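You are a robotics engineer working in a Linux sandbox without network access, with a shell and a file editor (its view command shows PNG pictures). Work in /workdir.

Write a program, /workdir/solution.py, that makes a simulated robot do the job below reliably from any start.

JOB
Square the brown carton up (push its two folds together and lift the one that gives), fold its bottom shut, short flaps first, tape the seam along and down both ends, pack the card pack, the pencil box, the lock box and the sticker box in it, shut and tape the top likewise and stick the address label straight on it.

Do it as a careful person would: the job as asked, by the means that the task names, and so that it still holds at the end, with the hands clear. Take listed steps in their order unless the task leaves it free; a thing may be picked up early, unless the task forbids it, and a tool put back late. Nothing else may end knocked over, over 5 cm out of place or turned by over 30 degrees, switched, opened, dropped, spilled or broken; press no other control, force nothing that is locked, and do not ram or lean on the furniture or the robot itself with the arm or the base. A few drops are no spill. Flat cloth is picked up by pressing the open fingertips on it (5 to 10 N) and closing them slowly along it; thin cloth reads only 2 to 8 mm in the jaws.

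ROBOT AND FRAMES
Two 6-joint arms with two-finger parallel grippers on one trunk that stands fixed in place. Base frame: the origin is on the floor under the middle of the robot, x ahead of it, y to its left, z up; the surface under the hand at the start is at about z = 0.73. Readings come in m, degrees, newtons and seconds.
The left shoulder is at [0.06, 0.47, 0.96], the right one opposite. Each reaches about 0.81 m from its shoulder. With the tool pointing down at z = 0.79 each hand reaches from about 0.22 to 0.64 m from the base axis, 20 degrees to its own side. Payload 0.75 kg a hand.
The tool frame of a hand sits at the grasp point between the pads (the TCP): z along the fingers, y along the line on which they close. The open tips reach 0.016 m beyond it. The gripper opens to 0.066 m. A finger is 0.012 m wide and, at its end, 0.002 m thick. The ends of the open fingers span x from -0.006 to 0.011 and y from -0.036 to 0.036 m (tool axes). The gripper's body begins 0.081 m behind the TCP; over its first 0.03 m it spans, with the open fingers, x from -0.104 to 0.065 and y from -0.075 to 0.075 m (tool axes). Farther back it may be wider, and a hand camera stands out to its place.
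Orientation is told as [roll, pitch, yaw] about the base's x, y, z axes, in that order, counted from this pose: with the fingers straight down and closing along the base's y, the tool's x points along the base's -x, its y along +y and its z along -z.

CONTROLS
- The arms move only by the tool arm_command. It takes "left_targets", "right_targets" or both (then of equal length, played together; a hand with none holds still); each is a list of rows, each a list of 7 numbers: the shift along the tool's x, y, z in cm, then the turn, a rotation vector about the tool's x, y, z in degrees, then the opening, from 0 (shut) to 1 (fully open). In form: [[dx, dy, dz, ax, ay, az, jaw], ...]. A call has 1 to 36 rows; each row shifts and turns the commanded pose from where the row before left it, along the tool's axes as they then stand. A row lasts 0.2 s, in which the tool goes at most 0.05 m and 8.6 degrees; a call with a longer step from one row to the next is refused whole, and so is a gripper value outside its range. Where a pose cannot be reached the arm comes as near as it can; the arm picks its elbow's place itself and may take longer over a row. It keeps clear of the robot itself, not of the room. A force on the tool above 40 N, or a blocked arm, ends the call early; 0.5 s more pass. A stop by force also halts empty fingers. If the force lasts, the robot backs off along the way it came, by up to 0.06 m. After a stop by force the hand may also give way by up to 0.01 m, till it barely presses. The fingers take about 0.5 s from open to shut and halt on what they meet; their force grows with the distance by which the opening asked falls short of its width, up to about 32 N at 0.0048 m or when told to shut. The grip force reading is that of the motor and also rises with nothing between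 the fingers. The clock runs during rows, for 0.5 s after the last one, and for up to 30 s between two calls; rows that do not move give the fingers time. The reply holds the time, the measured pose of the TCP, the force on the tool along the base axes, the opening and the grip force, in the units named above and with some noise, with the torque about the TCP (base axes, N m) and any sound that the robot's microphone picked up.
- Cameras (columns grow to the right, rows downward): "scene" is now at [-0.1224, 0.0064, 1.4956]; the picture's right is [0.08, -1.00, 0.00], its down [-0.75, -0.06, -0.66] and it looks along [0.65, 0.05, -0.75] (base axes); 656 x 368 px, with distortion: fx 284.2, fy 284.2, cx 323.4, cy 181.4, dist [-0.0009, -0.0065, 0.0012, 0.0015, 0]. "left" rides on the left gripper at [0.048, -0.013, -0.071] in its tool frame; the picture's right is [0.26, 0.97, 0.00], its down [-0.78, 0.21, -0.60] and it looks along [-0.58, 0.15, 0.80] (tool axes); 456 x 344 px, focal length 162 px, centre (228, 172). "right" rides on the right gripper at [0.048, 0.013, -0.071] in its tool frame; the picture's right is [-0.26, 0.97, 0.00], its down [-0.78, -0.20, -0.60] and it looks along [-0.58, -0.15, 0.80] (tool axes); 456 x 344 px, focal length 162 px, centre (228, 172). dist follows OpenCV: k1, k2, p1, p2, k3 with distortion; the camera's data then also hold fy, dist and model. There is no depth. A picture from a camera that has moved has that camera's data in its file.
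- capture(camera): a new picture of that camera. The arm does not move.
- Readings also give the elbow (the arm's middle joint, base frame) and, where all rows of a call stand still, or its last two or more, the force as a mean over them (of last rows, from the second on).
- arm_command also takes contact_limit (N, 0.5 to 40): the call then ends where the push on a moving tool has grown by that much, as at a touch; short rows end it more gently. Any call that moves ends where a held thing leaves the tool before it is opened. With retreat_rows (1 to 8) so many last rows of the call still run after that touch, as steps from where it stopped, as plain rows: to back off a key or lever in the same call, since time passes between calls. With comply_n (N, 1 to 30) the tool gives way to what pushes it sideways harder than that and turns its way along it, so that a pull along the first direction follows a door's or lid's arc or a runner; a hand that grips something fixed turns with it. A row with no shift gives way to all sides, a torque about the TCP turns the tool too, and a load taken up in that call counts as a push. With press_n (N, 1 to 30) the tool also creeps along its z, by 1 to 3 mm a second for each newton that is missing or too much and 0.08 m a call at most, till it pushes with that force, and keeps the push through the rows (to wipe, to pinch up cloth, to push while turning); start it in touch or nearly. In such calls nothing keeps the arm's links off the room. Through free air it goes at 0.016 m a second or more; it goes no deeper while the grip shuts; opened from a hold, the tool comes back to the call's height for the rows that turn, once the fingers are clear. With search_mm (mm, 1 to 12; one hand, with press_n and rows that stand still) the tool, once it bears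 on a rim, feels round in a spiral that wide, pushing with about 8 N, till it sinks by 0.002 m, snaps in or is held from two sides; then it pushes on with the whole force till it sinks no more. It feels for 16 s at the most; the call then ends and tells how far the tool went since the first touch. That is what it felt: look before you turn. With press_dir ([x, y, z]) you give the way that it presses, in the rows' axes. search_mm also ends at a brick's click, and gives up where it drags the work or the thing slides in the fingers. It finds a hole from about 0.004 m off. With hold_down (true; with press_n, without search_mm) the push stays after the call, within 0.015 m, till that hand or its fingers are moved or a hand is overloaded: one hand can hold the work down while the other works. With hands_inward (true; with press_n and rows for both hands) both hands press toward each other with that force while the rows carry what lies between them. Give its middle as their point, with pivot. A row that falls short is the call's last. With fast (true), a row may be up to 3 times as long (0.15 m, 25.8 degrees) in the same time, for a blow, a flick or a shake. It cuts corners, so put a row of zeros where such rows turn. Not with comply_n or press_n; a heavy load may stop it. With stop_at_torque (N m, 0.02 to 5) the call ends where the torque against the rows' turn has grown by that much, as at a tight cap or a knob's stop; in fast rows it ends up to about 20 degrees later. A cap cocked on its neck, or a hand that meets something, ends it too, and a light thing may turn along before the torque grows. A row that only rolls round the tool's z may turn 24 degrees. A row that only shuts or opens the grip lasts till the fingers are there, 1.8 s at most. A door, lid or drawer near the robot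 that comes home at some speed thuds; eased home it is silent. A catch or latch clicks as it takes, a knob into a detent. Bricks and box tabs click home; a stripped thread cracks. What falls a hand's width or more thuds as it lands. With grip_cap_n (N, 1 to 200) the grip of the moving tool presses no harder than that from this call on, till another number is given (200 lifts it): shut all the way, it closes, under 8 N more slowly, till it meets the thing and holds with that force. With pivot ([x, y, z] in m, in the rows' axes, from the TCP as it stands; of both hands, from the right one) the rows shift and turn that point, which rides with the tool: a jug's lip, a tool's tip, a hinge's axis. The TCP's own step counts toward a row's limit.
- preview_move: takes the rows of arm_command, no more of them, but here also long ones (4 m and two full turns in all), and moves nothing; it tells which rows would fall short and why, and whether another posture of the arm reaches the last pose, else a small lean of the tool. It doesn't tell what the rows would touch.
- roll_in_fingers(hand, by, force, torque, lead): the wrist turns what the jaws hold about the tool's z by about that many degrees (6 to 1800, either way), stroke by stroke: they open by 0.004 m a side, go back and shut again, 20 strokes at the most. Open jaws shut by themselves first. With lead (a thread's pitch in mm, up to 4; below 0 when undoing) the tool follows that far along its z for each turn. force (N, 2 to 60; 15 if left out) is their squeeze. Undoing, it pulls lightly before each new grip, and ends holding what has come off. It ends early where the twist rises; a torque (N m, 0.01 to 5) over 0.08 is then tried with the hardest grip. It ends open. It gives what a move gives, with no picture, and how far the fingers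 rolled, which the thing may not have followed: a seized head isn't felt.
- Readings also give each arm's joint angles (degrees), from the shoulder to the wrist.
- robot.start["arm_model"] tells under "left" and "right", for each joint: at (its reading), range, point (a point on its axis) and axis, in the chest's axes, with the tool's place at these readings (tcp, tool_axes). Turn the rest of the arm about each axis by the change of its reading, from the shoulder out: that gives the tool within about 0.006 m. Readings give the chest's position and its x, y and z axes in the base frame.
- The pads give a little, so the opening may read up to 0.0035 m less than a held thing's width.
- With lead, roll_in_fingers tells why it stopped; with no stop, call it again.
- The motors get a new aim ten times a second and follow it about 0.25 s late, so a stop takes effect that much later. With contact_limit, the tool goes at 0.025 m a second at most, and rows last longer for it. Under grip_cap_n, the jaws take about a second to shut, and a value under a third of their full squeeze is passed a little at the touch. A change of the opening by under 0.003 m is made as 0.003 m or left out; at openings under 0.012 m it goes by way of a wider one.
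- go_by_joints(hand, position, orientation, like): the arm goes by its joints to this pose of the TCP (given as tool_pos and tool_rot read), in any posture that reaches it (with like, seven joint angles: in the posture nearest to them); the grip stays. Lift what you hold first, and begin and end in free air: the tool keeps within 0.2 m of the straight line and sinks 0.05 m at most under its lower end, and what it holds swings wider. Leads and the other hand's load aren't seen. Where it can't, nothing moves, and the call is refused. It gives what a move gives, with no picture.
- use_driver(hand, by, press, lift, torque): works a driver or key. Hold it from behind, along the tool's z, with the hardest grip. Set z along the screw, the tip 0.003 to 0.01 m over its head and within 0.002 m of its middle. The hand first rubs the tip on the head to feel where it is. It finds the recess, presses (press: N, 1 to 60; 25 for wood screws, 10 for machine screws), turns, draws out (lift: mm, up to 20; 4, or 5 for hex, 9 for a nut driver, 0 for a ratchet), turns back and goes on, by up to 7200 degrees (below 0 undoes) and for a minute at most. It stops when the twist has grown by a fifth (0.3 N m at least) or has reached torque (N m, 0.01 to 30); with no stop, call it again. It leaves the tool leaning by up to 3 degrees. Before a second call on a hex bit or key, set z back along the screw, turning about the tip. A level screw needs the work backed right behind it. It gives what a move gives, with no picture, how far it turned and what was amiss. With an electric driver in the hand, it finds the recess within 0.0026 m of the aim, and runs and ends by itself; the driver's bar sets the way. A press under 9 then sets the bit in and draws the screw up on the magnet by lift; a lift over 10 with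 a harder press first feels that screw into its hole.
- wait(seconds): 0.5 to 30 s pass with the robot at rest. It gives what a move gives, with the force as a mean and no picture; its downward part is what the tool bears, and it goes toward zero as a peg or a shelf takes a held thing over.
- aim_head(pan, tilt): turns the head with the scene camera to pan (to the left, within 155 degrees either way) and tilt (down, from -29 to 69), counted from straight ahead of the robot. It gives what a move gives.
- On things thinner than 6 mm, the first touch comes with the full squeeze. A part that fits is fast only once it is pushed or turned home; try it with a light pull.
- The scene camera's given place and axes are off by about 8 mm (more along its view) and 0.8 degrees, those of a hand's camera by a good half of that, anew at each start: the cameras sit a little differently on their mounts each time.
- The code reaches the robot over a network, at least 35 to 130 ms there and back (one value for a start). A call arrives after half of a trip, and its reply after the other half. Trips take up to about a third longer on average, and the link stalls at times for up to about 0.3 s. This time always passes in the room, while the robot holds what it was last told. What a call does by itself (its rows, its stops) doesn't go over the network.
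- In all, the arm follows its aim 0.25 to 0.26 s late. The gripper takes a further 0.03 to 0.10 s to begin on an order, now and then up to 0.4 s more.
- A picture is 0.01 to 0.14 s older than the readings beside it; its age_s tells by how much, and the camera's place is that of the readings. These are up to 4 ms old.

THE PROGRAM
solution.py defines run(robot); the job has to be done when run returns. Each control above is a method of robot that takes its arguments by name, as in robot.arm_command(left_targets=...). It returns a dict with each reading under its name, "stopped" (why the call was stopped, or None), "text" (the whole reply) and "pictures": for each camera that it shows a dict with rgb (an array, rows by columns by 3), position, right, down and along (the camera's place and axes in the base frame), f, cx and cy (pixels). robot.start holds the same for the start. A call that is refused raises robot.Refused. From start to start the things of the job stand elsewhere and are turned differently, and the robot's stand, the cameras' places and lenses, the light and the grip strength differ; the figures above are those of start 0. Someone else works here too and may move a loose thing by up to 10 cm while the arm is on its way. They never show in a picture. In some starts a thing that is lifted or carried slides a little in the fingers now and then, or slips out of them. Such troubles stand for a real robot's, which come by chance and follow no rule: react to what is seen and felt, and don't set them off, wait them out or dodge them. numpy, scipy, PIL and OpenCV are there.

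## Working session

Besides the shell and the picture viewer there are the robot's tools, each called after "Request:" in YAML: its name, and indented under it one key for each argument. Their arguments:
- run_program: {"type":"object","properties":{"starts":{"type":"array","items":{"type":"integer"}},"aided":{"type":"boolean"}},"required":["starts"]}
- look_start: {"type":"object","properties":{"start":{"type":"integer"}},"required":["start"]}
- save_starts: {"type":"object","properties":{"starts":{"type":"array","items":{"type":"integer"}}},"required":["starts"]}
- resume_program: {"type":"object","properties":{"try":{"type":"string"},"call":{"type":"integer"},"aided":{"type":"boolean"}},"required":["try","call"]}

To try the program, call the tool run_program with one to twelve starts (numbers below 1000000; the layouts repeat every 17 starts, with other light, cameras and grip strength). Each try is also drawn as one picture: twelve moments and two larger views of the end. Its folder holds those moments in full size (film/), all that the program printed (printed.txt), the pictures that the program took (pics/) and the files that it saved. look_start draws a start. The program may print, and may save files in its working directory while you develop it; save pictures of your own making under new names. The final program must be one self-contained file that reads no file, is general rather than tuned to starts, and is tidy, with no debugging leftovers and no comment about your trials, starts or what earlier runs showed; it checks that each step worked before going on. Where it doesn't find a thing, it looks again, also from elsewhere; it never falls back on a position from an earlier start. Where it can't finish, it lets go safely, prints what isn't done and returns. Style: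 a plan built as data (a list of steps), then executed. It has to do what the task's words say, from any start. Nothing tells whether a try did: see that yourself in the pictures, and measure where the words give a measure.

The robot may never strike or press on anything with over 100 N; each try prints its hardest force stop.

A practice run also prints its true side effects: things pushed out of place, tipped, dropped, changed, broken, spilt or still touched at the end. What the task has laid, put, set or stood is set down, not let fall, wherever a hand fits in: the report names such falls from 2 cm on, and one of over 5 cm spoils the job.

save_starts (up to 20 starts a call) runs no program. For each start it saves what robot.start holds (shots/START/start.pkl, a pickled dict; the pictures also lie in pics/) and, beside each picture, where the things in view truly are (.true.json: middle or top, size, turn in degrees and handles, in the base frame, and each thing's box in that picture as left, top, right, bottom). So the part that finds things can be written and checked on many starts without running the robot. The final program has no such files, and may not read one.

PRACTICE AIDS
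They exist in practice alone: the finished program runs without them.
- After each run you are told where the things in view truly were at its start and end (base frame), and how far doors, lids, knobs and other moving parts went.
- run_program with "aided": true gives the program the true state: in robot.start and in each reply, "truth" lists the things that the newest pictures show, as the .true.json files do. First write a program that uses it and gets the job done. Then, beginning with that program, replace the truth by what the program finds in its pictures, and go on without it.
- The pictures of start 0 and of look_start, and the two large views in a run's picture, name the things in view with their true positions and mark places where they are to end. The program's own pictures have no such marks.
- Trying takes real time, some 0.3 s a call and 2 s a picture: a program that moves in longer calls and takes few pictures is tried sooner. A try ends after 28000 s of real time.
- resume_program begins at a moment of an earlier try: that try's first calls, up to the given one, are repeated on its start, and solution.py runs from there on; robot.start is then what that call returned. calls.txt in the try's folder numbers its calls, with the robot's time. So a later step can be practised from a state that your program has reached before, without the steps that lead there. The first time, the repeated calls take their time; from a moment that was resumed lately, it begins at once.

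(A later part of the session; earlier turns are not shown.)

```bash
cd /workdir && ls && wc -l src/*.py && cat src/76_tape.py && cat src/90_plan.py
```

```text
__pycache__
dev
go.sh
last.sh
lg.sh
mk.sh
pics
rs.sh
runs
sh.sh
shots
show.py
solution.py
src
start0
tools_m.py
v
  142 src/10_geometry.py
   90 src/20_arm.py
  234 src/30_vision.py
  261 src/40_things.py
   45 src/45_carton.py
  257 src/50_hands.py
   49 src/55_survey.py
   95 src/60_holds.py
   69 src/62_sketches.py
  109 src/65_job.py
  135 src/70_boxes.py
  107 src/72_erect.py
   91 src/74_fold.py
  136 src/76_tape.py
   37 src/90_plan.py
 1857 total
# ---------------------------------------------------------------- taping

GUN_WEIGHT, GUN_MIDDLE = 4.0, np.array([0.03, -0.01, 0])
ROLLING_FORCE, END_WALL = 6.2, HALF_LONG + BOARD
Face = namedtuple("Face", "normal level along raises")  # raises: the handle's angle at places along the face
FAR_WALL = Face(-Y, END_WALL, Z, ((0, 0.04), (82, 78)))
TOP = Face(Z, LID, Y, ((-0.1, 0.03, 0.1), (56, 52, 38)))
NEAR_WALL = Face(Y, END_WALL, Z, ((0, 0.04), (28, 30)))


def hold_gun(job, hold):
    job.gun_hold = hold
    job.hands.load["right"] = Load(GUN_WEIGHT, app(inv(hold), GUN_MIDDLE), app(inv(hold), GUN_POINTS))


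def lying_grip(hands, spot):
    """The grip on the lying gun that keeps the wrist farthest from its stops."""
    grips = {roll: raised(on_table(spot), GUN_HEIGHT) @ gun_grip(roll) for roll in (0, 3, -3, 6, -6)}
    spare = lambda grip: min(8, *(hands.spare("right", raised(grip, up)) for up in (0, 0.04, 0.08)))
    return grips[max(grips, key=lambda roll: spare(grips[roll]) - 0.3 * abs(roll))]


def take_gun(job):
    hands = job.hands
    for _ in range(4):
        spot = job.spots["gun"]
        hands.travel({"right": raised(lying_grip(hands, spot), 0.075)}, {"right": 1})
        if np.linalg.norm((job.look_for("gun", "right") - spot)[:2]) > 0.015:
            continue
        grip = lying_grip(hands, job.spots["gun"])
        hands.move({"right": raised(grip, 0.045)}, step=0.02)
        hands.settle("right")
        hands.move({"right": grip}, step=0.012)
        hands.grip({"right": 0})
        if abs(hands.gap("right") - HANDLE[1][1]) < 0.003:
            hold_gun(job, GUN_HANGING)
            with suppress(Slipped):
                hands.move({"right": raised(grip, 0.08)}, step=0.012)
                job.gun_home = job.spots["gun"]
                return job.note("gun", None)
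        hands.grip({"right": 1})
        hands.move({"right": raised(grip, 0.075)}, step=0.02)
    raise Trouble("the tape gun would not be gripped")


def see_gun_in_hand(job):
    hands = job.hands
    views = [hands.view(name) for name in ("right", "scene")]
    hold = lambda values: nudged(job.gun_hold, values)
    fit = Fit(views, lambda values: roll_shape(hands.at("right") @ inv(hold(values))), np.zeros(6), [0.005, 0.001, 0.005, 1, 8, 1])
    if fit.score < 0.35:
        raise Trouble("the tape gun does not sit in the hand as it should")
    hold_gun(job, hold(fit.values))


class Roller:
    """Rolls the gun over the carton with a steady force, which the wrist's moment tells."""

    def __init__(self, job):
        self.job, self.hands, self.place = job, job.hands, place_of(job.carton)
        self.gap = job.hands.gap("right")

    def moment(self):
        arm = self.hands.at("right")[:3, :3] @ self.hands.load["right"].middle
        return (self.hands.moment("right") - np.cross(arm, -GUN_WEIGHT * Z)) @ self.place[:3, 0]

    def hold(self):
        """Under load the handle turns between the fingers, and prises them apart."""
        turn = np.interp(self.hands.gap("right") - self.gap, (0, 0.0012, 0.0035, 0.006), (0, 7, 13.5, 19))
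        held = self.job.gun_hold
        return T(held[:3, 3], rotm(Ry(-24) @ Z * turn * (1 if self.moment() > 0.25 else -1)) @ held[:3, :3])

    def middle(self):
        return app(inv(self.place) @ self.hands.at("right") @ inv(self.hold()), ROLLER)

    def force(self, face):
        return self.moment() / np.cross(self.middle() - app(inv(self.place), self.hands.at("right")[:3, 3]), face.normal)[0]

    def pose(self, face, station, off, more=0.0):
        """The hand's pose with the roller this far off a face and the handle raised so much more than usual."""
        point = (face.level + ROLLER_RADIUS + off) * face.normal + station * face.along
        return gun_at(self.place, *point[1:], np.interp(station, *face.raises) + more) @ self.hold()

    def press(self, face, station, force, more=0.0):
        off = np.clip(self.middle() @ face.normal - face.level - ROLLER_RADIUS, -0.014, 0.02)
        push, roller = -force * self.place[:3, :3] @ face.normal, app(inv(self.hold()), ROLLER)
        self.hands.move({"right": pressing("right", self.pose(face, station, off, more), push, roller)}, step=0.008, turn=4)

    def roll(self, face, *turning_points):
        """Goes on from each station only when the tape is pressed on there."""
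        stations, asked = [turning_points[0]], 4.0
        for start, end in zip(turning_points, turning_points[1:]):
            stations += sweep(start, end, STRIDE)
        for station in stations:
            for _ in range(7 if station == stations[0] else 3):
                self.press(face, station, asked)
                felt = self.force(face)
                asked = np.clip(asked + np.clip(0.6 * (ROLLING_FORCE - felt), -2, 1), 3, 10)
                if felt > ROLLING_FORCE - 0.9:
                    break


STRIDE = 0.012


def brace(job, x, y, face):
    """The left hand holds the carton down, and against the roller's push on this face."""
    place = place_of(job.carton)
    job.hands.move({"left": pressing("left", holding(place, x, y), 2.5 * place[:3, :3] @ face.normal - 16 * Z)}, step=0.01)


def tape(job):
    hands, low, high, end = job.hands, LID - 0.06, LID - 0.005, END_WALL - 0.004
    hands.travel({"right": raised(Roller(job).pose(FAR_WALL, low, 0.025), 0.1)})
    see_gun_in_hand(job)
    roller = Roller(job)
    hands.move({"right": [raised(roller.pose(FAR_WALL, low, 0.025), 0.1), roller.pose(FAR_WALL, low, 0.015)]}, step=0.02)
    hands.settle("right", within=0.003)
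    brace(job, -0.018, 0.04, FAR_WALL)
    roller.roll(FAR_WALL, low, high)
    hands.move({"right": [roller.pose(FAR_WALL, high, 0.012), roller.pose(FAR_WALL, LID + 0.022, 0.01), roller.pose(TOP, -end, 0.008)]}, step=0.01, turn=4)
    brace(job, -0.018, 0.04, TOP)
    roller.roll(TOP, 0.012 - end, -end, -0.02)
    hold_down(job, 0.052, 0.06)
    roller.roll(TOP, -0.01, end)
    hands.move({"right": [roller.pose(TOP, end + 0.004, 0.004), roller.pose(NEAR_WALL, LID + 0.016, 0.008), roller.pose(NEAR_WALL, high, 0.01)]}, step=0.01, turn=4)
    brace(job, 0.052, 0.06, NEAR_WALL)
    roller.roll(NEAR_WALL, high - 0.012, high, low)
    for more in (8, 16, 24):
        roller.press(NEAR_WALL, low, 3, more)
    hands.move({"right": [roller.pose(NEAR_WALL, low, 0.02, 24), roller.pose(NEAR_WALL, LID + 0.05, 0.02, 30)]}, step=0.012)
    hands.move({"left": holding(place_of(job.carton), 0.06, 0.06, 0.06)})
    hands.travel({"right": raised(roller.pose(FAR_WALL, low, 0.025), 0.12)})
    hands.view("scene")


# ---------------------------------------------------------------- the plan

Step = namedtuple("Step", "name action back", defaults=(0,))  # after a trouble the work goes on from so many steps back
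PLAN = [
    Step("look over the table", survey),
    Step("choose where to work", choose_spots),
    Step("make room", make_room),
    Step("bring the flat carton into reach", slide_flat),
    Step("square the carton up", square_up, 1),
    Step("stand it bottom up", stand_up),
    Step("fold the bottom's short flaps", fold_short_flaps),
    Step("fold the bottom's long flaps", fold_long_flaps, 1),
    Step("take the tape gun", take_gun),
    Step("tape the bottom", tape),
]
TRIES = 3


def carry_out(job, at=0):
    """Works through the plan; gives the steps that are not done."""
    troubles = [0] * len(PLAN)
    while at < len(PLAN):
        try:
            PLAN[at].action(job)
            at += 1
        except (Trouble, job.hands.robot.Refused) as trouble:
            print(f"Trouble in the step '{PLAN[at].name}': {trouble}")
            troubles[at] += 1
            if troubles[at] == TRIES:
                break
            at -= PLAN[at].back
    return PLAN[at:]


def run(robot):
    undone = carry_out(Job(robot))
    print("Not done: " + "; ".join(step.name for step in undone) if undone else "The job is done.")
```

```bash
cd /workdir && cat go.sh rs.sh sh.sh lg.sh dev/wrap.py dev/b2.py; cat src/10_geometry.py
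```

```text
#!/bin/bash
cd /workdir; echo "$1" > /tmp/opt.py; ./mk.sh /tmp/opt.py
#!/bin/bash
# rs.sh RUNGLOB CALL [python lines] : build solution.py with the job of that call
cd /workdir; echo "$3" > /tmp/opt.py; ./mk.sh /tmp/opt.py
python3 - <<PY
import pickle,base64,glob
d=glob.glob('runs/$1')[0]; m=pickle.load(open(d+'/marks.pkl','rb'))[$2]; print(d)
open('solution.py','a').write('\nINIT=%r\n'%base64.b64encode(m).decode())
PY
#!/bin/bash
# sh.sh RUNGLOB FROM [TO] : compact log between two steps
for d in /workdir/runs/$1; do echo "--- $(basename $d)"; sed -n "/^== .*$2/,/^== .*${3:-NEVER}/p" $d/log.txt | sed -E 's/^(#[0-9]+) [0-9]+s [a-z_]+:/\1 /' | tr '\n' '~' | sed 's/~   TRUE//g' | tr '~' '\n' | cut -c1-${4:-175}; done
#!/bin/bash
# lg.sh RUNGLOB [grep pattern]
for d in /workdir/runs/$1; do echo "--- $(basename $d)"; grep -E "${2:-.}" $d/log.txt | cut -c1-${3:-170}; done


# ======================= dev only
import pickle, time, base64, sys, traceback
np.set_printoptions(precision=3, suppress=True, linewidth=190)
class Log:
    def __init__(s, robot):
        s.robot = robot; s.Refused = robot.Refused; s.start = robot.start; s.t0 = time.time(); s.n = 0; s.truth = {}; s.fresh = {}
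        s.items = [('start', {}, s.strip(robot.start))]; s.marks = {}
    def strip(s, r):
        if 'truth' in r: s.fresh = {t['name']: t for t in r['truth']}; s.truth.update(s.fresh)
        r = dict(r); r['pictures'] = {c: {k: v for k, v in p.items() if k != 'rgb'} for c, p in r.get('pictures', {}).items()}
        return r
    def __getattr__(s, n):
        def f(**k):
            r = getattr(s.robot, n)(**k); s.n += 1; s.items.append((n, k, s.strip(r)))
            if r.get('stopped'): print('   STOP', r['stopped'][:110])
            for key in r:
                if 'out of reach' in key: print('   SHORT', key[:12], str(r[key])[:150])
            return r
        return f
f0 = lambda v: ','.join(f'{x:.0f}' for x in v)
_play = Hands.play
def play(s, paths, jaws=None, **o):
    n = len(s.heard); ok = _play(s, paths, jaws, **o); fr = sys._getframe(1)
    while fr.f_code.co_name in ('move', 'grip', 'settle', 'travel', 'rest', '<lambda>', '<dictcomp>'): last = fr.f_code.co_name; fr = fr.f_back
    print(f"#{LOG.n} {s.reading['t']:.0f}s {fr.f_code.co_name}:{sys._getframe(1).f_code.co_name}", *(f"{h[0]} {f0(s.at(h)[:3,3]*1000)} e {f0((s.at(h)-s.aim[h])[:3,3]*1000)} F {f0(s.reading[h+'_ft_force'])} g {s.gap(h)*1000:.1f} |" for h in paths), s.heard[n:].strip())
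    if sys._getframe(1).f_code.co_name in PROBE: probe()
    LOG.items.append(('joints', {}, {h: (sys._getframe(1).f_code.co_name, joints_for(h, s.sent[h])[0], joints_for(h, s.read(h))[0], joints_for(h, s.aim[h])[0] - s.offsets[h], s.heading[h].copy(), s.trim[h].copy()) for h in paths} | {'pictures': {}}))
    return ok
Hands.play = play
def mark(job, step=None):
    h = job.hands; r = h.robot; h.robot = None
    f = io.BytesIO(); Pick(f).dump((job, step, LOG.n, LOG.truth)); LOG.marks[LOG.n] = f.getvalue(); h.robot = r
import io
class Pick(pickle.Pickler):
    def persistent_id(s, o): return o.__name__ if isinstance(o, type) and globals().get(o.__name__) is o else None
class Unpick(pickle.Unpickler):
    def persistent_load(s, n): return globals()[n]
JOB = [None]
def true_gun(job):
    from scipy.optimize import least_squares
    g = LOG.fresh['red tape gun']; d = np.subtract(g['handles'][0], g['centre']); guess = (job.hands.at('right') @ inv(job.gun_hold))[:3, :3]
    def res(v):
        R = rotm(v) @ guess
        return np.r_[(R @ [-.0937, -.017, 0] - d) * 1000, wrap(np.degrees(np.arctan2(R[1, 0], R[0, 0])) - g['yaw']) * np.hypot(R[0, 0], R[1, 0]) * 2, (np.degrees(np.arccos(R[2, 2])) - g['tilt']) * 2, v * .05]
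    return T(g['centre'], rotm(least_squares(res, np.zeros(3)).x) @ guess)
def true_place(job):
    g = lambda n: np.array(LOG.truth['brown carton ' + n]['centre']); own = place_of(job.carton); c = LOG.fresh.get('brown carton inside') or LOG.truth['brown carton inside']
    yaw = job.carton.spot[2] + wrap(c['yaw'] + 90 - job.carton.spot[2], 180)
    return T([*c['top'][:2], own[2, 3]], Rz(yaw))
def gun_state(job):
    G = true_gun(job); H = inv(G) @ job.hands.at('right'); L = inv(true_place(job)) @ G
    return f"|roller {f0(app(L, ROLLER) * 1000)} t {np.degrees(np.arctan2(-L[2, 0], -L[1, 0])):.0f} gz {f0(np.degrees(L[1:3, 2]))} H {f0(H[:3, 3] * 1000)} {f0(rotv(H[:3, :3] @ Rz(180) @ DOWN))} M {job.hands.moment('right') @ place_of(job.carton)[:3, 0]:.2f}"
def state(tag=''):
    o = []
    for n, t in LOG.fresh.items():
        if 'now' in t:
            if 'flap' in n and abs(t['now']) < 1.5 or ('back wall' in n or 'right wall' in n) and 'brown carton left wall' in LOG.fresh: continue
            o.append(''.join(w[0] for w in n.split()[2:]).upper() + f"={t['now']:.0f}")
    g = lambda n: np.array(LOG.fresh['brown carton ' + n]['centre'])
    for a, b, turn in (('left wall', 'right wall', -90), ('left top flap', 'right top flap', -90), ('left bottom flap', 'right bottom flap', -90)):
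        if all('brown carton ' + n in LOG.fresh for n in (a, b)):
            d = g(a) - g(b); o.append(f"at {f0((g(a)+g(b))*500)} yaw {wrap(np.degrees(np.arctan2(d[1],d[0]))+turn-45,180)+45:.0f}"); break
    if JOB[0] and JOB[0].hands.load['right'].weight > 2 and 'red tape gun' in LOG.fresh: o.append(gun_state(JOB[0]))
    print('   TRUE', tag, ' '.join(sorted(o)))
PROBE = set(); STOP = None; INIT = None
def probe(tag=''):
    LOG.capture(camera='scene'); state(tag)
_move = Hands.move
def move(s, *a, **k):
    _move(s, *a, **k)
    if sys._getframe(1).f_code.co_name in PROBE: probe()
Hands.move = move
class Halt(Exception): pass
def traced(k, step):
    def action(job):
        mark(job, k); JOB[0] = job
        if STOP and step.name.startswith(STOP): raise Halt()
        print(f'== {LOG.n} [{k}] {step.name}'); step.action(job)
        if k == 1: print('   chosen', {n: v.round(3).tolist() for n, v in job.chosen.items()})
        if job.carton: probe(); c = job.carton; print('   OWN at', f0(np.array(c.spot) * [1000, 1000, 1]), 'skew', round(c.skew), 'flaps', f0(c.flaps))
    return step._replace(action=action)
PLAN = [traced(k, step) for k, step in enumerate(PLAN)]
_run = run
def resumed(robot):
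    job, step, LOG.n, LOG.truth = Unpick(io.BytesIO(base64.b64decode(INIT))).load(); job.hands.robot = robot; JOB[0] = job
    if 'body' in globals(): body(job)
    else: carry_out(job, step)
def run(robot):
    global LOG
    LOG = Log(robot); out = sys.stdout; sys.stdout = open('log.txt', 'w', buffering=1)
    try: (resumed if INIT else _run)(LOG)
    except Halt: pass
    except Exception: traceback.print_exc(file=sys.stdout)
    finally:
        pickle.dump(LOG.items, open('log.pkl', 'wb')); pickle.dump(LOG.marks, open('marks.pkl', 'wb')); print('real', round(time.time() - LOG.t0)); sys.stdout.close(); sys.stdout = out
def once(*names):
    """dev: no second try of these steps"""
    def guard(step):
        def action(job):
            try: step.action(job)
            except Trouble as t: print('Trouble', t); probe(); raise Halt()
        return step._replace(action=action)
    PLAN[:] = [guard(s) if any(s.name.startswith(n) for n in names) else s for s in PLAN]
_press=Roller.press
def press(s,face,station,force,more=0.0):
    global PROBE
    out=sys.stdout; sys.stdout=io.StringIO(); n=len(s.hands.heard)
    try: _press(s,face,station,force,more)
    finally: txt=sys.stdout.getvalue(); sys.stdout=out
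    tr=''
    if TRUTH:
        LOG.capture(camera='scene')
        if 'red tape gun' in LOG.fresh: tr=gun_state(s.job).split('gz')[0]+f0(np.array(LOG.truth['brown carton inside']['top'])*1000)
    print(f"#{LOG.n} {'FTN'[[FAR_WALL,TOP,NEAR_WALL].index(face) if 0 else int(face.normal[1])+1]}{station*1000:.0f} ask {force:.1f} f {s.force(face):.1f} g {s.hands.gap('right')*1000:.1f} est {f0(s.middle()*1000)} {tr} {s.hands.heard[n:].strip()}", *[l for l in txt.split('\n') if 'STOP' in l or 'SHORT' in l])
Roller.press=press; TRUTH=True
"""Erects a flat carton, tapes its bottom, packs four boxes in it, tapes its top and labels it.

Lengths are in metres and angles in degrees. A place or pose is a 4 x 4 matrix in the base frame.
"""
import itertools
from collections import namedtuple
from contextlib import suppress

import cv2
import numpy as np
from scipy.ndimage import gaussian_filter1d, maximum_filter1d
from scipy.spatial.distance import cdist
from scipy.spatial.transform import Rotation

TABLE = 0.73
X, Y, Z = np.eye(3)
DOWN = np.diag([-1.0, 1.0, -1.0])


class Trouble(Exception):
    """A step did not work; the text says what was seen or felt."""


class Slipped(Trouble):
    """A hand has lost what it carried."""


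# ---------------------------------------------------------------- geometry

def Rx(angle):
    c, s = np.cos(np.radians(angle)), np.sin(np.radians(angle))
    return np.array([[1, 0, 0], [0, c, -s], [0, s, c]])


def Ry(angle):
    c, s = np.cos(np.radians(angle)), np.sin(np.radians(angle))
    return np.array([[c, 0, s], [0, 1, 0], [-s, 0, c]])


def Rz(angle):
    c, s = np.cos(np.radians(angle)), np.sin(np.radians(angle))
    return np.array([[c, -s, 0], [s, c, 0], [0, 0, 1]])


def T(point=(0, 0, 0), turn=np.eye(3)):
    place = np.eye(4)
    place[:3, :3], place[:3, 3] = turn, point
    return place


def inv(place):
    return T(-place[:3, :3].T @ place[:3, 3], place[:3, :3].T)


def app(place, points):
    return np.asarray(points, float) @ place[:3, :3].T + place[:3, 3]


def unit(vector):
    return np.asarray(vector, float) / np.linalg.norm(vector)


def wrap(angle, period=360.0):
    return (np.asarray(angle) + period / 2) % period - period / 2


def rotv(turn):
    return Rotation.from_matrix(turn).as_rotvec(degrees=True)


def rotm(vector):
    return Rotation.from_rotvec(vector, degrees=True).as_matrix()


def pointing(along, closing):
    """The tool's axes when its fingers point along one way and close along the other."""
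    z = unit(along)
    x = unit(np.cross(closing, z))
    return np.array([x, np.cross(z, x), z]).T


def tip(point, turn, on_tool=(0, 0, 0.016)):
    """The pose that puts the fingertips, or another point of the tool, at this point."""
    return T(np.asarray(point, float) - turn @ on_tool, turn)


def shifted(place, by):
    return T(place[:3, 3] + by, place[:3, :3])


def raised(place, by):
    return shifted(place, by * Z)


def backed(pose, by):
    return pose @ T(-by * Z)


def nudged(place, values):
    return T(place[:3, 3] + values[:3], rotm(values[3:6]) @ place[:3, :3])


def mix(a, b, share):
    turn = rotm(rotv(a[:3, :3].T @ b[:3, :3]) * share)
    return T(a[:3, 3] + (b[:3, 3] - a[:3, 3]) * share, a[:3, :3] @ turn)


def apart(a, b):
    """Distance and angle between two places."""
    cosine = ((a[:3, :3] * b[:3, :3]).sum() - 1) / 2
    return np.array([np.linalg.norm(a[:3, 3] - b[:3, 3]), np.degrees(np.arccos(np.clip(cosine, -1, 1)))])


def on_table(spot):
    return T([spot[0], spot[1], TABLE], Rz(spot[2]))


def spot_of(place):
    return np.array([place[0, 3], place[1, 3], np.degrees(np.arctan2(place[1, 0], place[0, 0]))])


def shares(count):
    return np.arange(1, count + 1) / count


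def sweep(start, end, step):
    """Values from one step after start up to end."""
    return start + (end - start) * shares(max(1, int(np.ceil(abs(end - start) / step))))


def box_distance(points, place, size):
    """Distance of points from a box that stands on the origin of its place; below 0 inside."""
    beyond = np.abs(app(inv(place), points) - [0, 0, size[2] / 2]) - np.divide(size, 2)
    return np.linalg.norm(beyond.clip(0), axis=-1) + beyond.max(-1).clip(max=0)


def box_points(place, size, spacing=0.03):
    """Points on the sides and top of such a box."""
    grid = np.array(list(itertools.product(*(np.linspace(-1, 1, 2 + int(s / spacing)) for s in size))))
    return app(place, (grid[np.abs(grid).max(1) == 1] + Z) * np.divide(size, 2))
```

```bash
cd /workdir && sed -i 's/stations += sweep(start, end, STRIDE)/stations.extend(sweep(start, end, STRIDE))/' src/76_tape.py && ./rs.sh 094_start14 165 "$(cat dev/b2.py); once('fold','take','tape')" && cat src/45_carton.py src/50_hands.py
```

```text
runs/094_start14
# ---------------------------------------------------------------- the opened carton

# Its place is the middle of its four walls: y along the seam toward the near end, x toward the left long wall.
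HALF_WIDE, HALF_LONG, FLAP = 0.075, 0.105, 0.076
SHORT_HINGE, LONG_HINGE, LID, BOARD = 0.042, 0.046, 0.049, 0.004
ON_FLAPS, ON_BOTTOM = LONG_HINGE + FLAP, LID
Carton = namedtuple("Carton", "spot skew flaps height lying", defaults=(False,))
OPEN, SHUT = (0.0,) * 4, (90.0,) * 4  # the upper flaps: left, near, right, far; inward counts up


def place_of(carton):
    if carton.lying:
        skew = np.radians(carton.skew)
        return on_table(carton.spot) @ T([0, HALF_WIDE * np.sin(skew), BOARD + HALF_WIDE * np.cos(skew)], Ry(-90))
    return raised(on_table(carton.spot), carton.height)


def panels_of(carton):
    """Walls and flaps as parallelograms, each beginning with its hinge."""
    across, along = HALF_WIDE * Rz(carton.skew)[:, 0] + BOARD / 2 * X, (HALF_LONG + BOARD / 2) * Y
    corners = np.array([across - along, across + along, along - across, -across - along])
    panels = []
    for k, angle in enumerate(np.radians(carton.flaps)):
        start, end, hinge = corners[k], corners[(k + 1) % 4], (LONG_HINGE, SHORT_HINGE)[k % 2] * Z
        run = unit(end - start)
        panels.append([start - hinge, end - hinge, end + hinge, start + hinge])
        swings = [(hinge, np.cos(angle) * Z + np.sin(angle) * np.cross(Z, run))] if k % 2 == 0 or min(carton.flaps[::2]) < 75 else []
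        for level, way in swings + ([(-hinge, -Z)] if carton.height == ON_FLAPS else []):
            a, b = start + level + BOARD * run * (k % 2), end + level - BOARD * run * (k % 2)
            panels.append([a, b, b + FLAP * way, a + FLAP * way])
    return app(place_of(carton), panels)


def carton_shape(carton):
    panels = panels_of(carton)
    return outline(panels), panels


def carton_box(carton):
    place = on_table(carton.spot)
    points = app(inv(place), panels_of(carton).reshape(-1, 3))
    low, high = points.min(0), points.max(0)
    return place @ T((low + high) / 2 * [1, 1, 0]), (*(high - low + BOARD)[:2], high[2] + BOARD)


# ---------------------------------------------------------------- moving the hands

REST = {"left": np.array([15.0, -15, 120, 10, 65, 0]), "right": np.array([15.0, -15, 120, 10, 65, 0])}
Load = namedtuple("Load", "weight middle points")
NO_LOAD = Load(0.0, np.zeros(3), np.zeros((0, 3)))


def rows_between(a, b, step, turn):
    return max(1, int(np.ceil(max(apart(a, b) / (step, turn)) - 1e-6)))


def joint_line(hand, *stations):
    """Poses along straight lines in joint space."""
    poses = []
    for a, b in zip(stations, stations[1:]):
        count = 1 + int(max(np.abs(b - a).max() / 9, *apart(pose_at(hand, a), pose_at(hand, b)) / (0.036, 7.2)))
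        poses += [pose_at(hand, a + (b - a) * share) for share in shares(count)]
    return poses


class Hands:
    """Moves the arms. Poses here are true ones: the joints' offsets and friction are allowed for."""

    def __init__(self, robot):
        self.robot, self.reading, self.heard = robot, robot.start, ""
        self.offsets = {hand: np.zeros(6) for hand in SIDE}
        self.mount = {hand: inv(self.read(hand)) @ camera_place(robot.start["pictures"][hand]) for hand in SIDE}
        self.camera_error = {camera: np.zeros(6) for camera in ("scene", *SIDE)}
        self.sent = {hand: self.read(hand) for hand in SIDE}
        self.aim = dict(self.sent)
        self.jaw = {hand: min(1.0, self.gap(hand) / WIDE_OPEN) for hand in SIDE}
        self.heading = {hand: np.zeros(6) for hand in SIDE}
        self.trim = {hand: np.zeros(6) for hand in SIDE}
        self.load = {hand: NO_LOAD for hand in SIDE}
        self.room = {}

    # readings

    def read(self, hand):
        turn = Rotation.from_euler("xyz", self.reading[hand + "_tool_rot"], degrees=True).as_matrix()
        return T(self.reading[hand + "_tool_pos"], turn @ DOWN)

    def true(self, hand, read_pose, offsets=None):
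        joints, load = joints_for(hand, read_pose)[0], self.load[hand]
        flex = JOINT_FLEX * joint_torques(hand, joints, -load.weight * Z, load.middle)
        return pose_at(hand, joints + flex + (self.offsets[hand] if offsets is None else offsets))

    def at(self, hand):
        return self.true(hand, self.read(hand))

    def tips(self, hand):
        return app(self.at(hand), 0.016 * Z)

    def gap(self, hand):
        return self.reading[hand + "_finger_gap"]

    def moment(self, hand):
        return np.array(self.reading[hand + "_moment"])

    def call(self, control, **arguments):
        reply = getattr(self.robot, control)(**arguments)
        if "left_tool_pos" in reply:
            self.reading = reply
        self.heard += " " + str(reply.get("heard", ""))
        return reply

    # pictures

    def camera(self, name, told, error=None, offsets=None):
        """Where a camera truly is when it is told to be there."""
        error = self.camera_error[name] if error is None else error
        if name == "scene":
            return nudged(told, error)
        return self.true(name, told @ inv(self.mount[name]), offsets) @ nudged(self.mount[name], error)

    def view(self, name):
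        picture = self.call("capture", camera=name)["pictures"][name]
        view = View(picture, self.camera(name, camera_place(picture)))
        view.name, view.told = name, camera_place(picture)
        return view

    # moves

    def anchor(self, hand):
        """Makes the robot's commanded pose a known one."""
        angles = Rotation.from_matrix(self.read(hand)[:3, :3] @ DOWN).as_euler("xyz", degrees=True)
        self.sent[hand], self.aim[hand] = self.read(hand), self.at(hand)
        self.call("go_by_joints", hand=hand, position=self.read(hand)[:3, 3].tolist(), orientation=angles.tolist())

    def orders(self, hand, poses):
        """The poses to command so that the hand truly follows these."""
        before, heading, load, out = joints_for(hand, self.aim[hand])[0], self.heading[hand], self.load[hand], []
        for pose in poses:
            joints, spare = joints_for(hand, pose)
            if spare < -6 or np.abs(joints - before).max() > 200:
                raise Trouble(f"the {hand} arm cannot reach {pose[:3, 3].round(3)} that way")
            heading = np.clip(heading + (joints - before) / 0.3, -1, 1)
            bearing = (JOINT_GIVE + JOINT_FLEX) * joint_torques(hand, joints, load.weight * Z, load.middle)
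            bearing += JOINT_SAG * joint_torques(hand, joints, Z, -0.1 * Z)
            extra = JOINT_LAG * heading + bearing + self.trim[hand] - self.offsets[hand]
            out.append(pose_at(hand, joints + extra))
            before = joints
        self.heading[hand] = heading
        return out

    def play(self, paths, jaws=None, **options):
        """Runs one pose a row for each hand; a jaw is one value or one a row. False if a force stopped it."""
        count = max(map(len, paths.values()))
        padded = lambda values: list(values) + [values[-1]] * (count - len(values))
        jaws = {hand: padded(np.atleast_1d((jaws or {}).get(hand, self.jaw[hand]))) for hand in paths}
        orders = {hand: self.orders(hand, padded(poses)) for hand, poses in paths.items()}
        done = 0
        while done < count:
            rows, last, source = {hand: [] for hand in paths}, dict(self.sent), []
            for k in range(done, count):
                parts = max(rows_between(last[hand], orders[hand][k], 0.049, 8.5) for hand in paths)
                if source and len(source) + parts > 36:
                    break
                for hand in paths:
                    start = last[hand]
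                    for share in shares(parts):
                        pose = mix(start, orders[hand][k], share)
                        change, last[hand] = inv(last[hand]) @ pose, pose
                        rows[hand].append([*map(float, change[:3, 3] * 100), *map(float, rotv(change[:3, :3])), float(jaws[hand][k])])
                source += [k] * parts
            reply = self.call("arm_command", **{hand + "_targets": rows[hand] for hand in paths}, **options)
            self.sent, done = last, source[-1] + 1
            self.jaw.update({hand: jaws[hand][done - 1] for hand in paths})
            short = [key.split()[0] for key in reply if "out of reach" in key]
            for hand in paths if reply["stopped"] else short:
                self.sent[hand], self.aim[hand] = self.read(hand), self.at(hand)
            if short:
                raise Trouble(f"the {short[0]} arm fell short of its aim")
            if reply["stopped"] and "held thing left" not in reply["stopped"]:
                return False
            for hand in paths:
                if reply["stopped"] and hand in reply["stopped"].split(":")[0] and self.load[hand].weight:
                    self.load[hand] = NO_LOAD
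                    raise Slipped(f"what the {hand} hand carried has slipped out of its fingers")
            if reply["stopped"]:
                done = source[int(reply["stopped"].split("row ")[1].split()[0].strip(":")) - 1]
        self.aim.update({hand: poses[-1] for hand, poses in paths.items()})
        return True

    def move(self, ways, jaws=None, step=0.035, turn=7.0, hold=0, **options):
        """Straight lines through the poses; the hands keep in step from pose to pose."""
        ways = {hand: [way] if isinstance(way, np.ndarray) else list(way) for hand, way in ways.items()}
        paths = {hand: [self.aim[hand]] for hand in ways}
        for k in range(max(map(len, ways.values()))):
            goals = {hand: way[min(k, len(way) - 1)] for hand, way in ways.items()}
            count = max(rows_between(paths[hand][-1], goal, step, turn) for hand, goal in goals.items())
            for hand, goal in goals.items():
                start = paths[hand][-1]
                paths[hand] += [mix(start, goal, share) for share in shares(count)]
        if not self.play({hand: path[1:] + path[-1:] * hold for hand, path in paths.items()}, jaws, **options):
            raise Trouble("a move was stopped by a force")

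    def grip(self, jaws, force=200):
        rows = 3 if force > 30 else 6
        self.play({hand: [self.aim[hand]] * rows for hand in jaws}, jaws, grip_cap_n=force)

    def settle(self, *hands, within=0.002):
        """Takes out what the hands still miss their aim by; for hands in free air."""
        for doubt in (0.5, 0.0):
            off = [hand for hand in hands if np.linalg.norm(self.tips(hand) - app(self.aim[hand], 0.016 * Z)) > within]
            for hand in off:
                miss = joints_for(hand, self.aim[hand])[0] - joints_for(hand, self.at(hand))[0]
                reversal = (np.sign(miss) - self.heading[hand]) * (np.abs(miss) > 0.15)
                self.heading[hand] = self.heading[hand] + reversal
                self.trim[hand] = np.clip(self.trim[hand] + miss * (np.abs(miss) > 0.15) - doubt * reversal * JOINT_LAG, -3, 3)
            if off:
                self.play({hand: [self.aim[hand]] for hand in off})

    # free ways

    def points(self, hand, pose, jaw=None):
        return np.vstack([hand_points(pose, self.jaw[hand] if jaw is None else jaw), app(pose, self.load[hand].points)])

    def spare(self, hand, pose):
        """How many degrees the joints keep from their ends."""
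        joints, spare = joints_for(hand, pose)
        return min(spare + 4, joints_for(hand, pose_at(hand, joints - self.offsets[hand]))[1])

    def hovering(self, hand, pose, by):
        """The pose raised by this much, leaning toward the shoulder as far as the arm needs to reach it."""
        point = app(pose, 0.016 * Z) + by * Z
        axis = unit(np.cross(Z, shoulder(hand) - point))
        poses = [tip(point, rotm(axis * lean) @ pose[:3, :3]) for lean in range(0, 31, 3)]
        return max(poses, key=lambda pose: min(self.spare(hand, pose), 8))

    def clearance(self, hand, poses, jaw=None, ignore=(), other=None):
        """The least room along the poses: from the table, the robot, the things on the table and the other hand."""
        own = np.vstack([self.points(hand, pose, jaw) for pose in poses])
        arm = np.vstack([forearm_points(hand, joints_for(hand, pose)[0]) for pose in poses])
        room = [min(self.spare(hand, pose) for pose in poses) * 0.006, own[:, 2].min() - TABLE + 0.012, off_the_robot(own) + 0.012]
        for name, boxes in self.room.items():
            for box in boxes if name not in ignore else ():
                room += [box_distance(own, *box).min(), box_distance(arm, *box).min() - 0.03]
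        if other is not None:
            theirs = self.points(OTHER[hand], other)
            their_arm = forearm_points(OTHER[hand], joints_for(OTHER[hand], other)[0])
            room += [cdist(own, theirs).min() - 0.025, cdist(own, their_arm).min() - 0.04, cdist(arm, theirs).min() - 0.04]
        return min(room)

    def route(self, hand, goal, jaw, ignore=(), other=None):
        """The shortest of many ways to the goal that keeps clear of everything known."""
        start = self.aim[hand]
        other = self.aim[OTHER[hand]] if other is None else other
        room = lambda poses: self.clearance(hand, poses, jaw, ignore, other)
        ends = room([start]), room([goal])
        first, last = joints_for(hand, start)[0], joints_for(hand, goal)[0]
        random = np.random.default_rng(0)
        near = lambda pose, back, up: joints_for(hand, raised(backed(pose, back), up))[0]
        exits = [(0, 0), (0, 0.05), (0.04, 0.02), (0, 0.1), (0.06, 0.08), (0, 0.17)]
        middles = [[], [REST[hand]], [(first + last) / 2 - [12, 12, 0, 0, 0, 0]]]
        middles += [[(first + last) / 2 + random.normal(size=6) * [18, 18, 18, 25, 20, 25]] for _ in range(8)]
        ways = [[first, *([near(start, *a)] if any(a) else []), *middle, *([near(goal, *b)] if any(b) else []), last]
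                for a in exits for b in exits for middle in middles]
        ways.sort(key=lambda way: np.abs(np.diff(way, axis=0) * [2, 2, 1.5, 1, 1, 1]).max(1).sum())
        best = (-np.inf, None)
        for way in ways:
            poses = joint_line(hand, *way)
            slack = 0.0
            for pose in poses[::-1]:
                needed = min(0.022, *(end - 0.002 + 0.3 * apart(pose, place)[0] for end, place in zip(ends, (start, goal))))
                slack = min(slack, room([pose]) - needed)
                if slack < best[0]:
                    break
            if slack >= 0:
                return poses
            if slack > best[0]:
                best = (slack, poses)
        if best[0] < -0.012:
            raise Trouble(f"no free way for the {hand} hand to {goal[:3, 3].round(3)}")
        return best[1]

    def travel(self, goals, jaws=None, ignore=()):
        """Takes the hands through free air to their goals, together where their ways keep apart."""
        jaws = jaws or {}
        wide = {hand: max(self.jaw[hand], jaws.get(hand, 0)) for hand in goals}
        for hand in goals:
            self.trim[hand] = np.zeros(6)
        batches = [{hand: None} for hand in goals]
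        if len(goals) == 2:
            paths = {hand: self.route(hand, goal, wide[hand], ignore, goals[OTHER[hand]]) for hand, goal in goals.items()}
            pairs = [[path[min(k, len(path) - 1)] for path in paths.values()] for k in range(max(map(len, paths.values())))]
            if all(cdist(*map(self.points, paths, pair)).min() > 0.05 for pair in pairs):
                batches = [paths]
        for batch in batches:
            paths = {hand: path or self.route(hand, goals[hand], wide[hand], ignore) for hand, path in batch.items()}
            if not self.play(paths, jaws):
                raise Trouble("a hand met something on its way")

    def rest(self, *hands):
        self.travel({hand: pose_at(hand, REST[hand]) for hand in hands or SIDE})
```

Request:
resume_program:
  try: "094_start14"
  call: 165
  aided: true

```text
start 14: the program ran to its end; ended at 374 s after 116 calls; force stops 0; side effects: parcel gun is still touched; picture: runs/096_start14/film.png
truly, at the start (base frame, m): card pack middle [0.382, 0.125, 0.742], turned -87.0 degrees; brown carton inside top [0.447, -0.075, 0.808], turned -90.0 degrees; pencil box middle [0.55, 0.074, 0.739], turned -6.0 degrees; lock box middle [0.482, 0.229, 0.746], turned 33.0 degrees; sticker box middle [0.477, 0.318, 0.744], turned -27.0 degrees; address label middle [0.63, 0.16, 0.806], turned -90.0 degrees; brown carton front bottom flap middle [0.403, -0.075, 0.732], turned to 0.0 degrees (shut 90.0, open 0.0); brown carton left bottom flap middle [0.407, -0.045, 0.738], turned to 0.0 degrees (shut 90.0, open 0.0); brown carton back bottom flap middle [0.403, -0.225, 0.741], turned to 0.0 degrees (shut 90.0, open 0.0); brown carton left wall middle [0.487, -0.045, 0.738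], turned to 2.0 degrees (shut 90.0, open 0.0); brown carton back wall middle [0.487, -0.225, 0.741], turned to 178.0 degrees (shut 90.0, open 0.0); brown carton left top flap middle [0.567, -0.045, 0.738], turned to 0.0 degrees (shut 90.0, open 0.0); brown carton front top flap middle [0.571, -0.075, 0.732], turned to 0.0 degrees (shut 90.0, open 0.0); brown carton back top flap middle [0.571, -0.225, 0.741], turned to 0.0 degrees (shut 90.0, open 0.0)
truly, at the end (base frame, m): brown carton middle [0.374, -0.166, 0.851], turned -24.0 degrees; card pack middle [0.388, 0.396, 0.742], turned -179.0 degrees; brown carton inside top [0.406, -0.096, 0.891], turned -24.0 degrees; pencil box middle [0.546, 0.396, 0.739], turned -179.0 degrees; lock box middle [0.482, 0.229, 0.746], turned 33.0 degrees; sticker box middle [0.477, 0.318, 0.744], turned -27.0 degrees; address label middle [0.63, 0.16, 0.806], turned -90.0 degrees; red tape gun middle [0.556, -0.183, 1.106], turned 99.0 degrees; brown carton back bottom flap middle [0.428, -0.063, 0.897], turned to 90.2 degrees (shut 90.0, open 0.0); brown carton left bottom flap middle [0.346, -0.07, 0.893], turned to 89.9 degrees (shut 90.0, open 0.0); brown carton front bottom flap middle [0.39, -0.131, 0.897], turned to 90.2 degrees (shut 90.0, open 0.0); brown carton left wall middle [0.312, -0.053, 0.851], turned to 87.6 degrees (shut 90.0, open 0.0); brown carton right bottom flap middle [0.472, -0.124, 0.893], turned to 89.9 degrees (shut 90.0, open 0.0); brown carton left top flap middle [0.311, -0.052, 0.772], turned to -0.6 degrees (shut 90.0, open 0.0); brown carton front top flap middle [0.374, -0.166, 0.768], turned to 0.0 degrees (shut 90.0, open 0.0); label feeder middle [0.683, 0.16, 0.767], turned -90.0 degrees
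truly, parts that move: brown carton front bottom flap turns from 90 (shut) to 0 (open) degrees: 0 at the start, 0 to 90.3 on the way, 90.2 at the end; brown carton left bottom flap turns from 90 (shut) to 0 (open) degrees: 0 at the start, 0 to 90 on the way, 89.9 at the end; brown carton back bottom flap turns from 90 (shut) to 0 (open) degrees: 0 at the start, 0 to 90.3 on the way, 90.2 at the end; brown carton left wall turns from 90 (shut) to 0 (open) degrees: 2 at the start, 2 to 87.6 on the way, 87.6 at the end; brown carton back wall turns from 90 (shut) to 0 (open) degrees: 178 at the start, 178 to 178 on the way, 178 at the end; brown carton left top flap turns from 90 (shut) to 0 (open) degrees: 0 at the start, -0.6 to 0 on the way, -0.6 at the end; brown carton front top flap turns from 90 (shut) to 0 (open) degrees: 0 at the start, -1.8 to 0.4 on the way, 0 at the end; brown carton back top flap turns from 90 (shut) to 0 (open) degrees: 0 at the start, 0 to 0 on the way, 0 at the end
```

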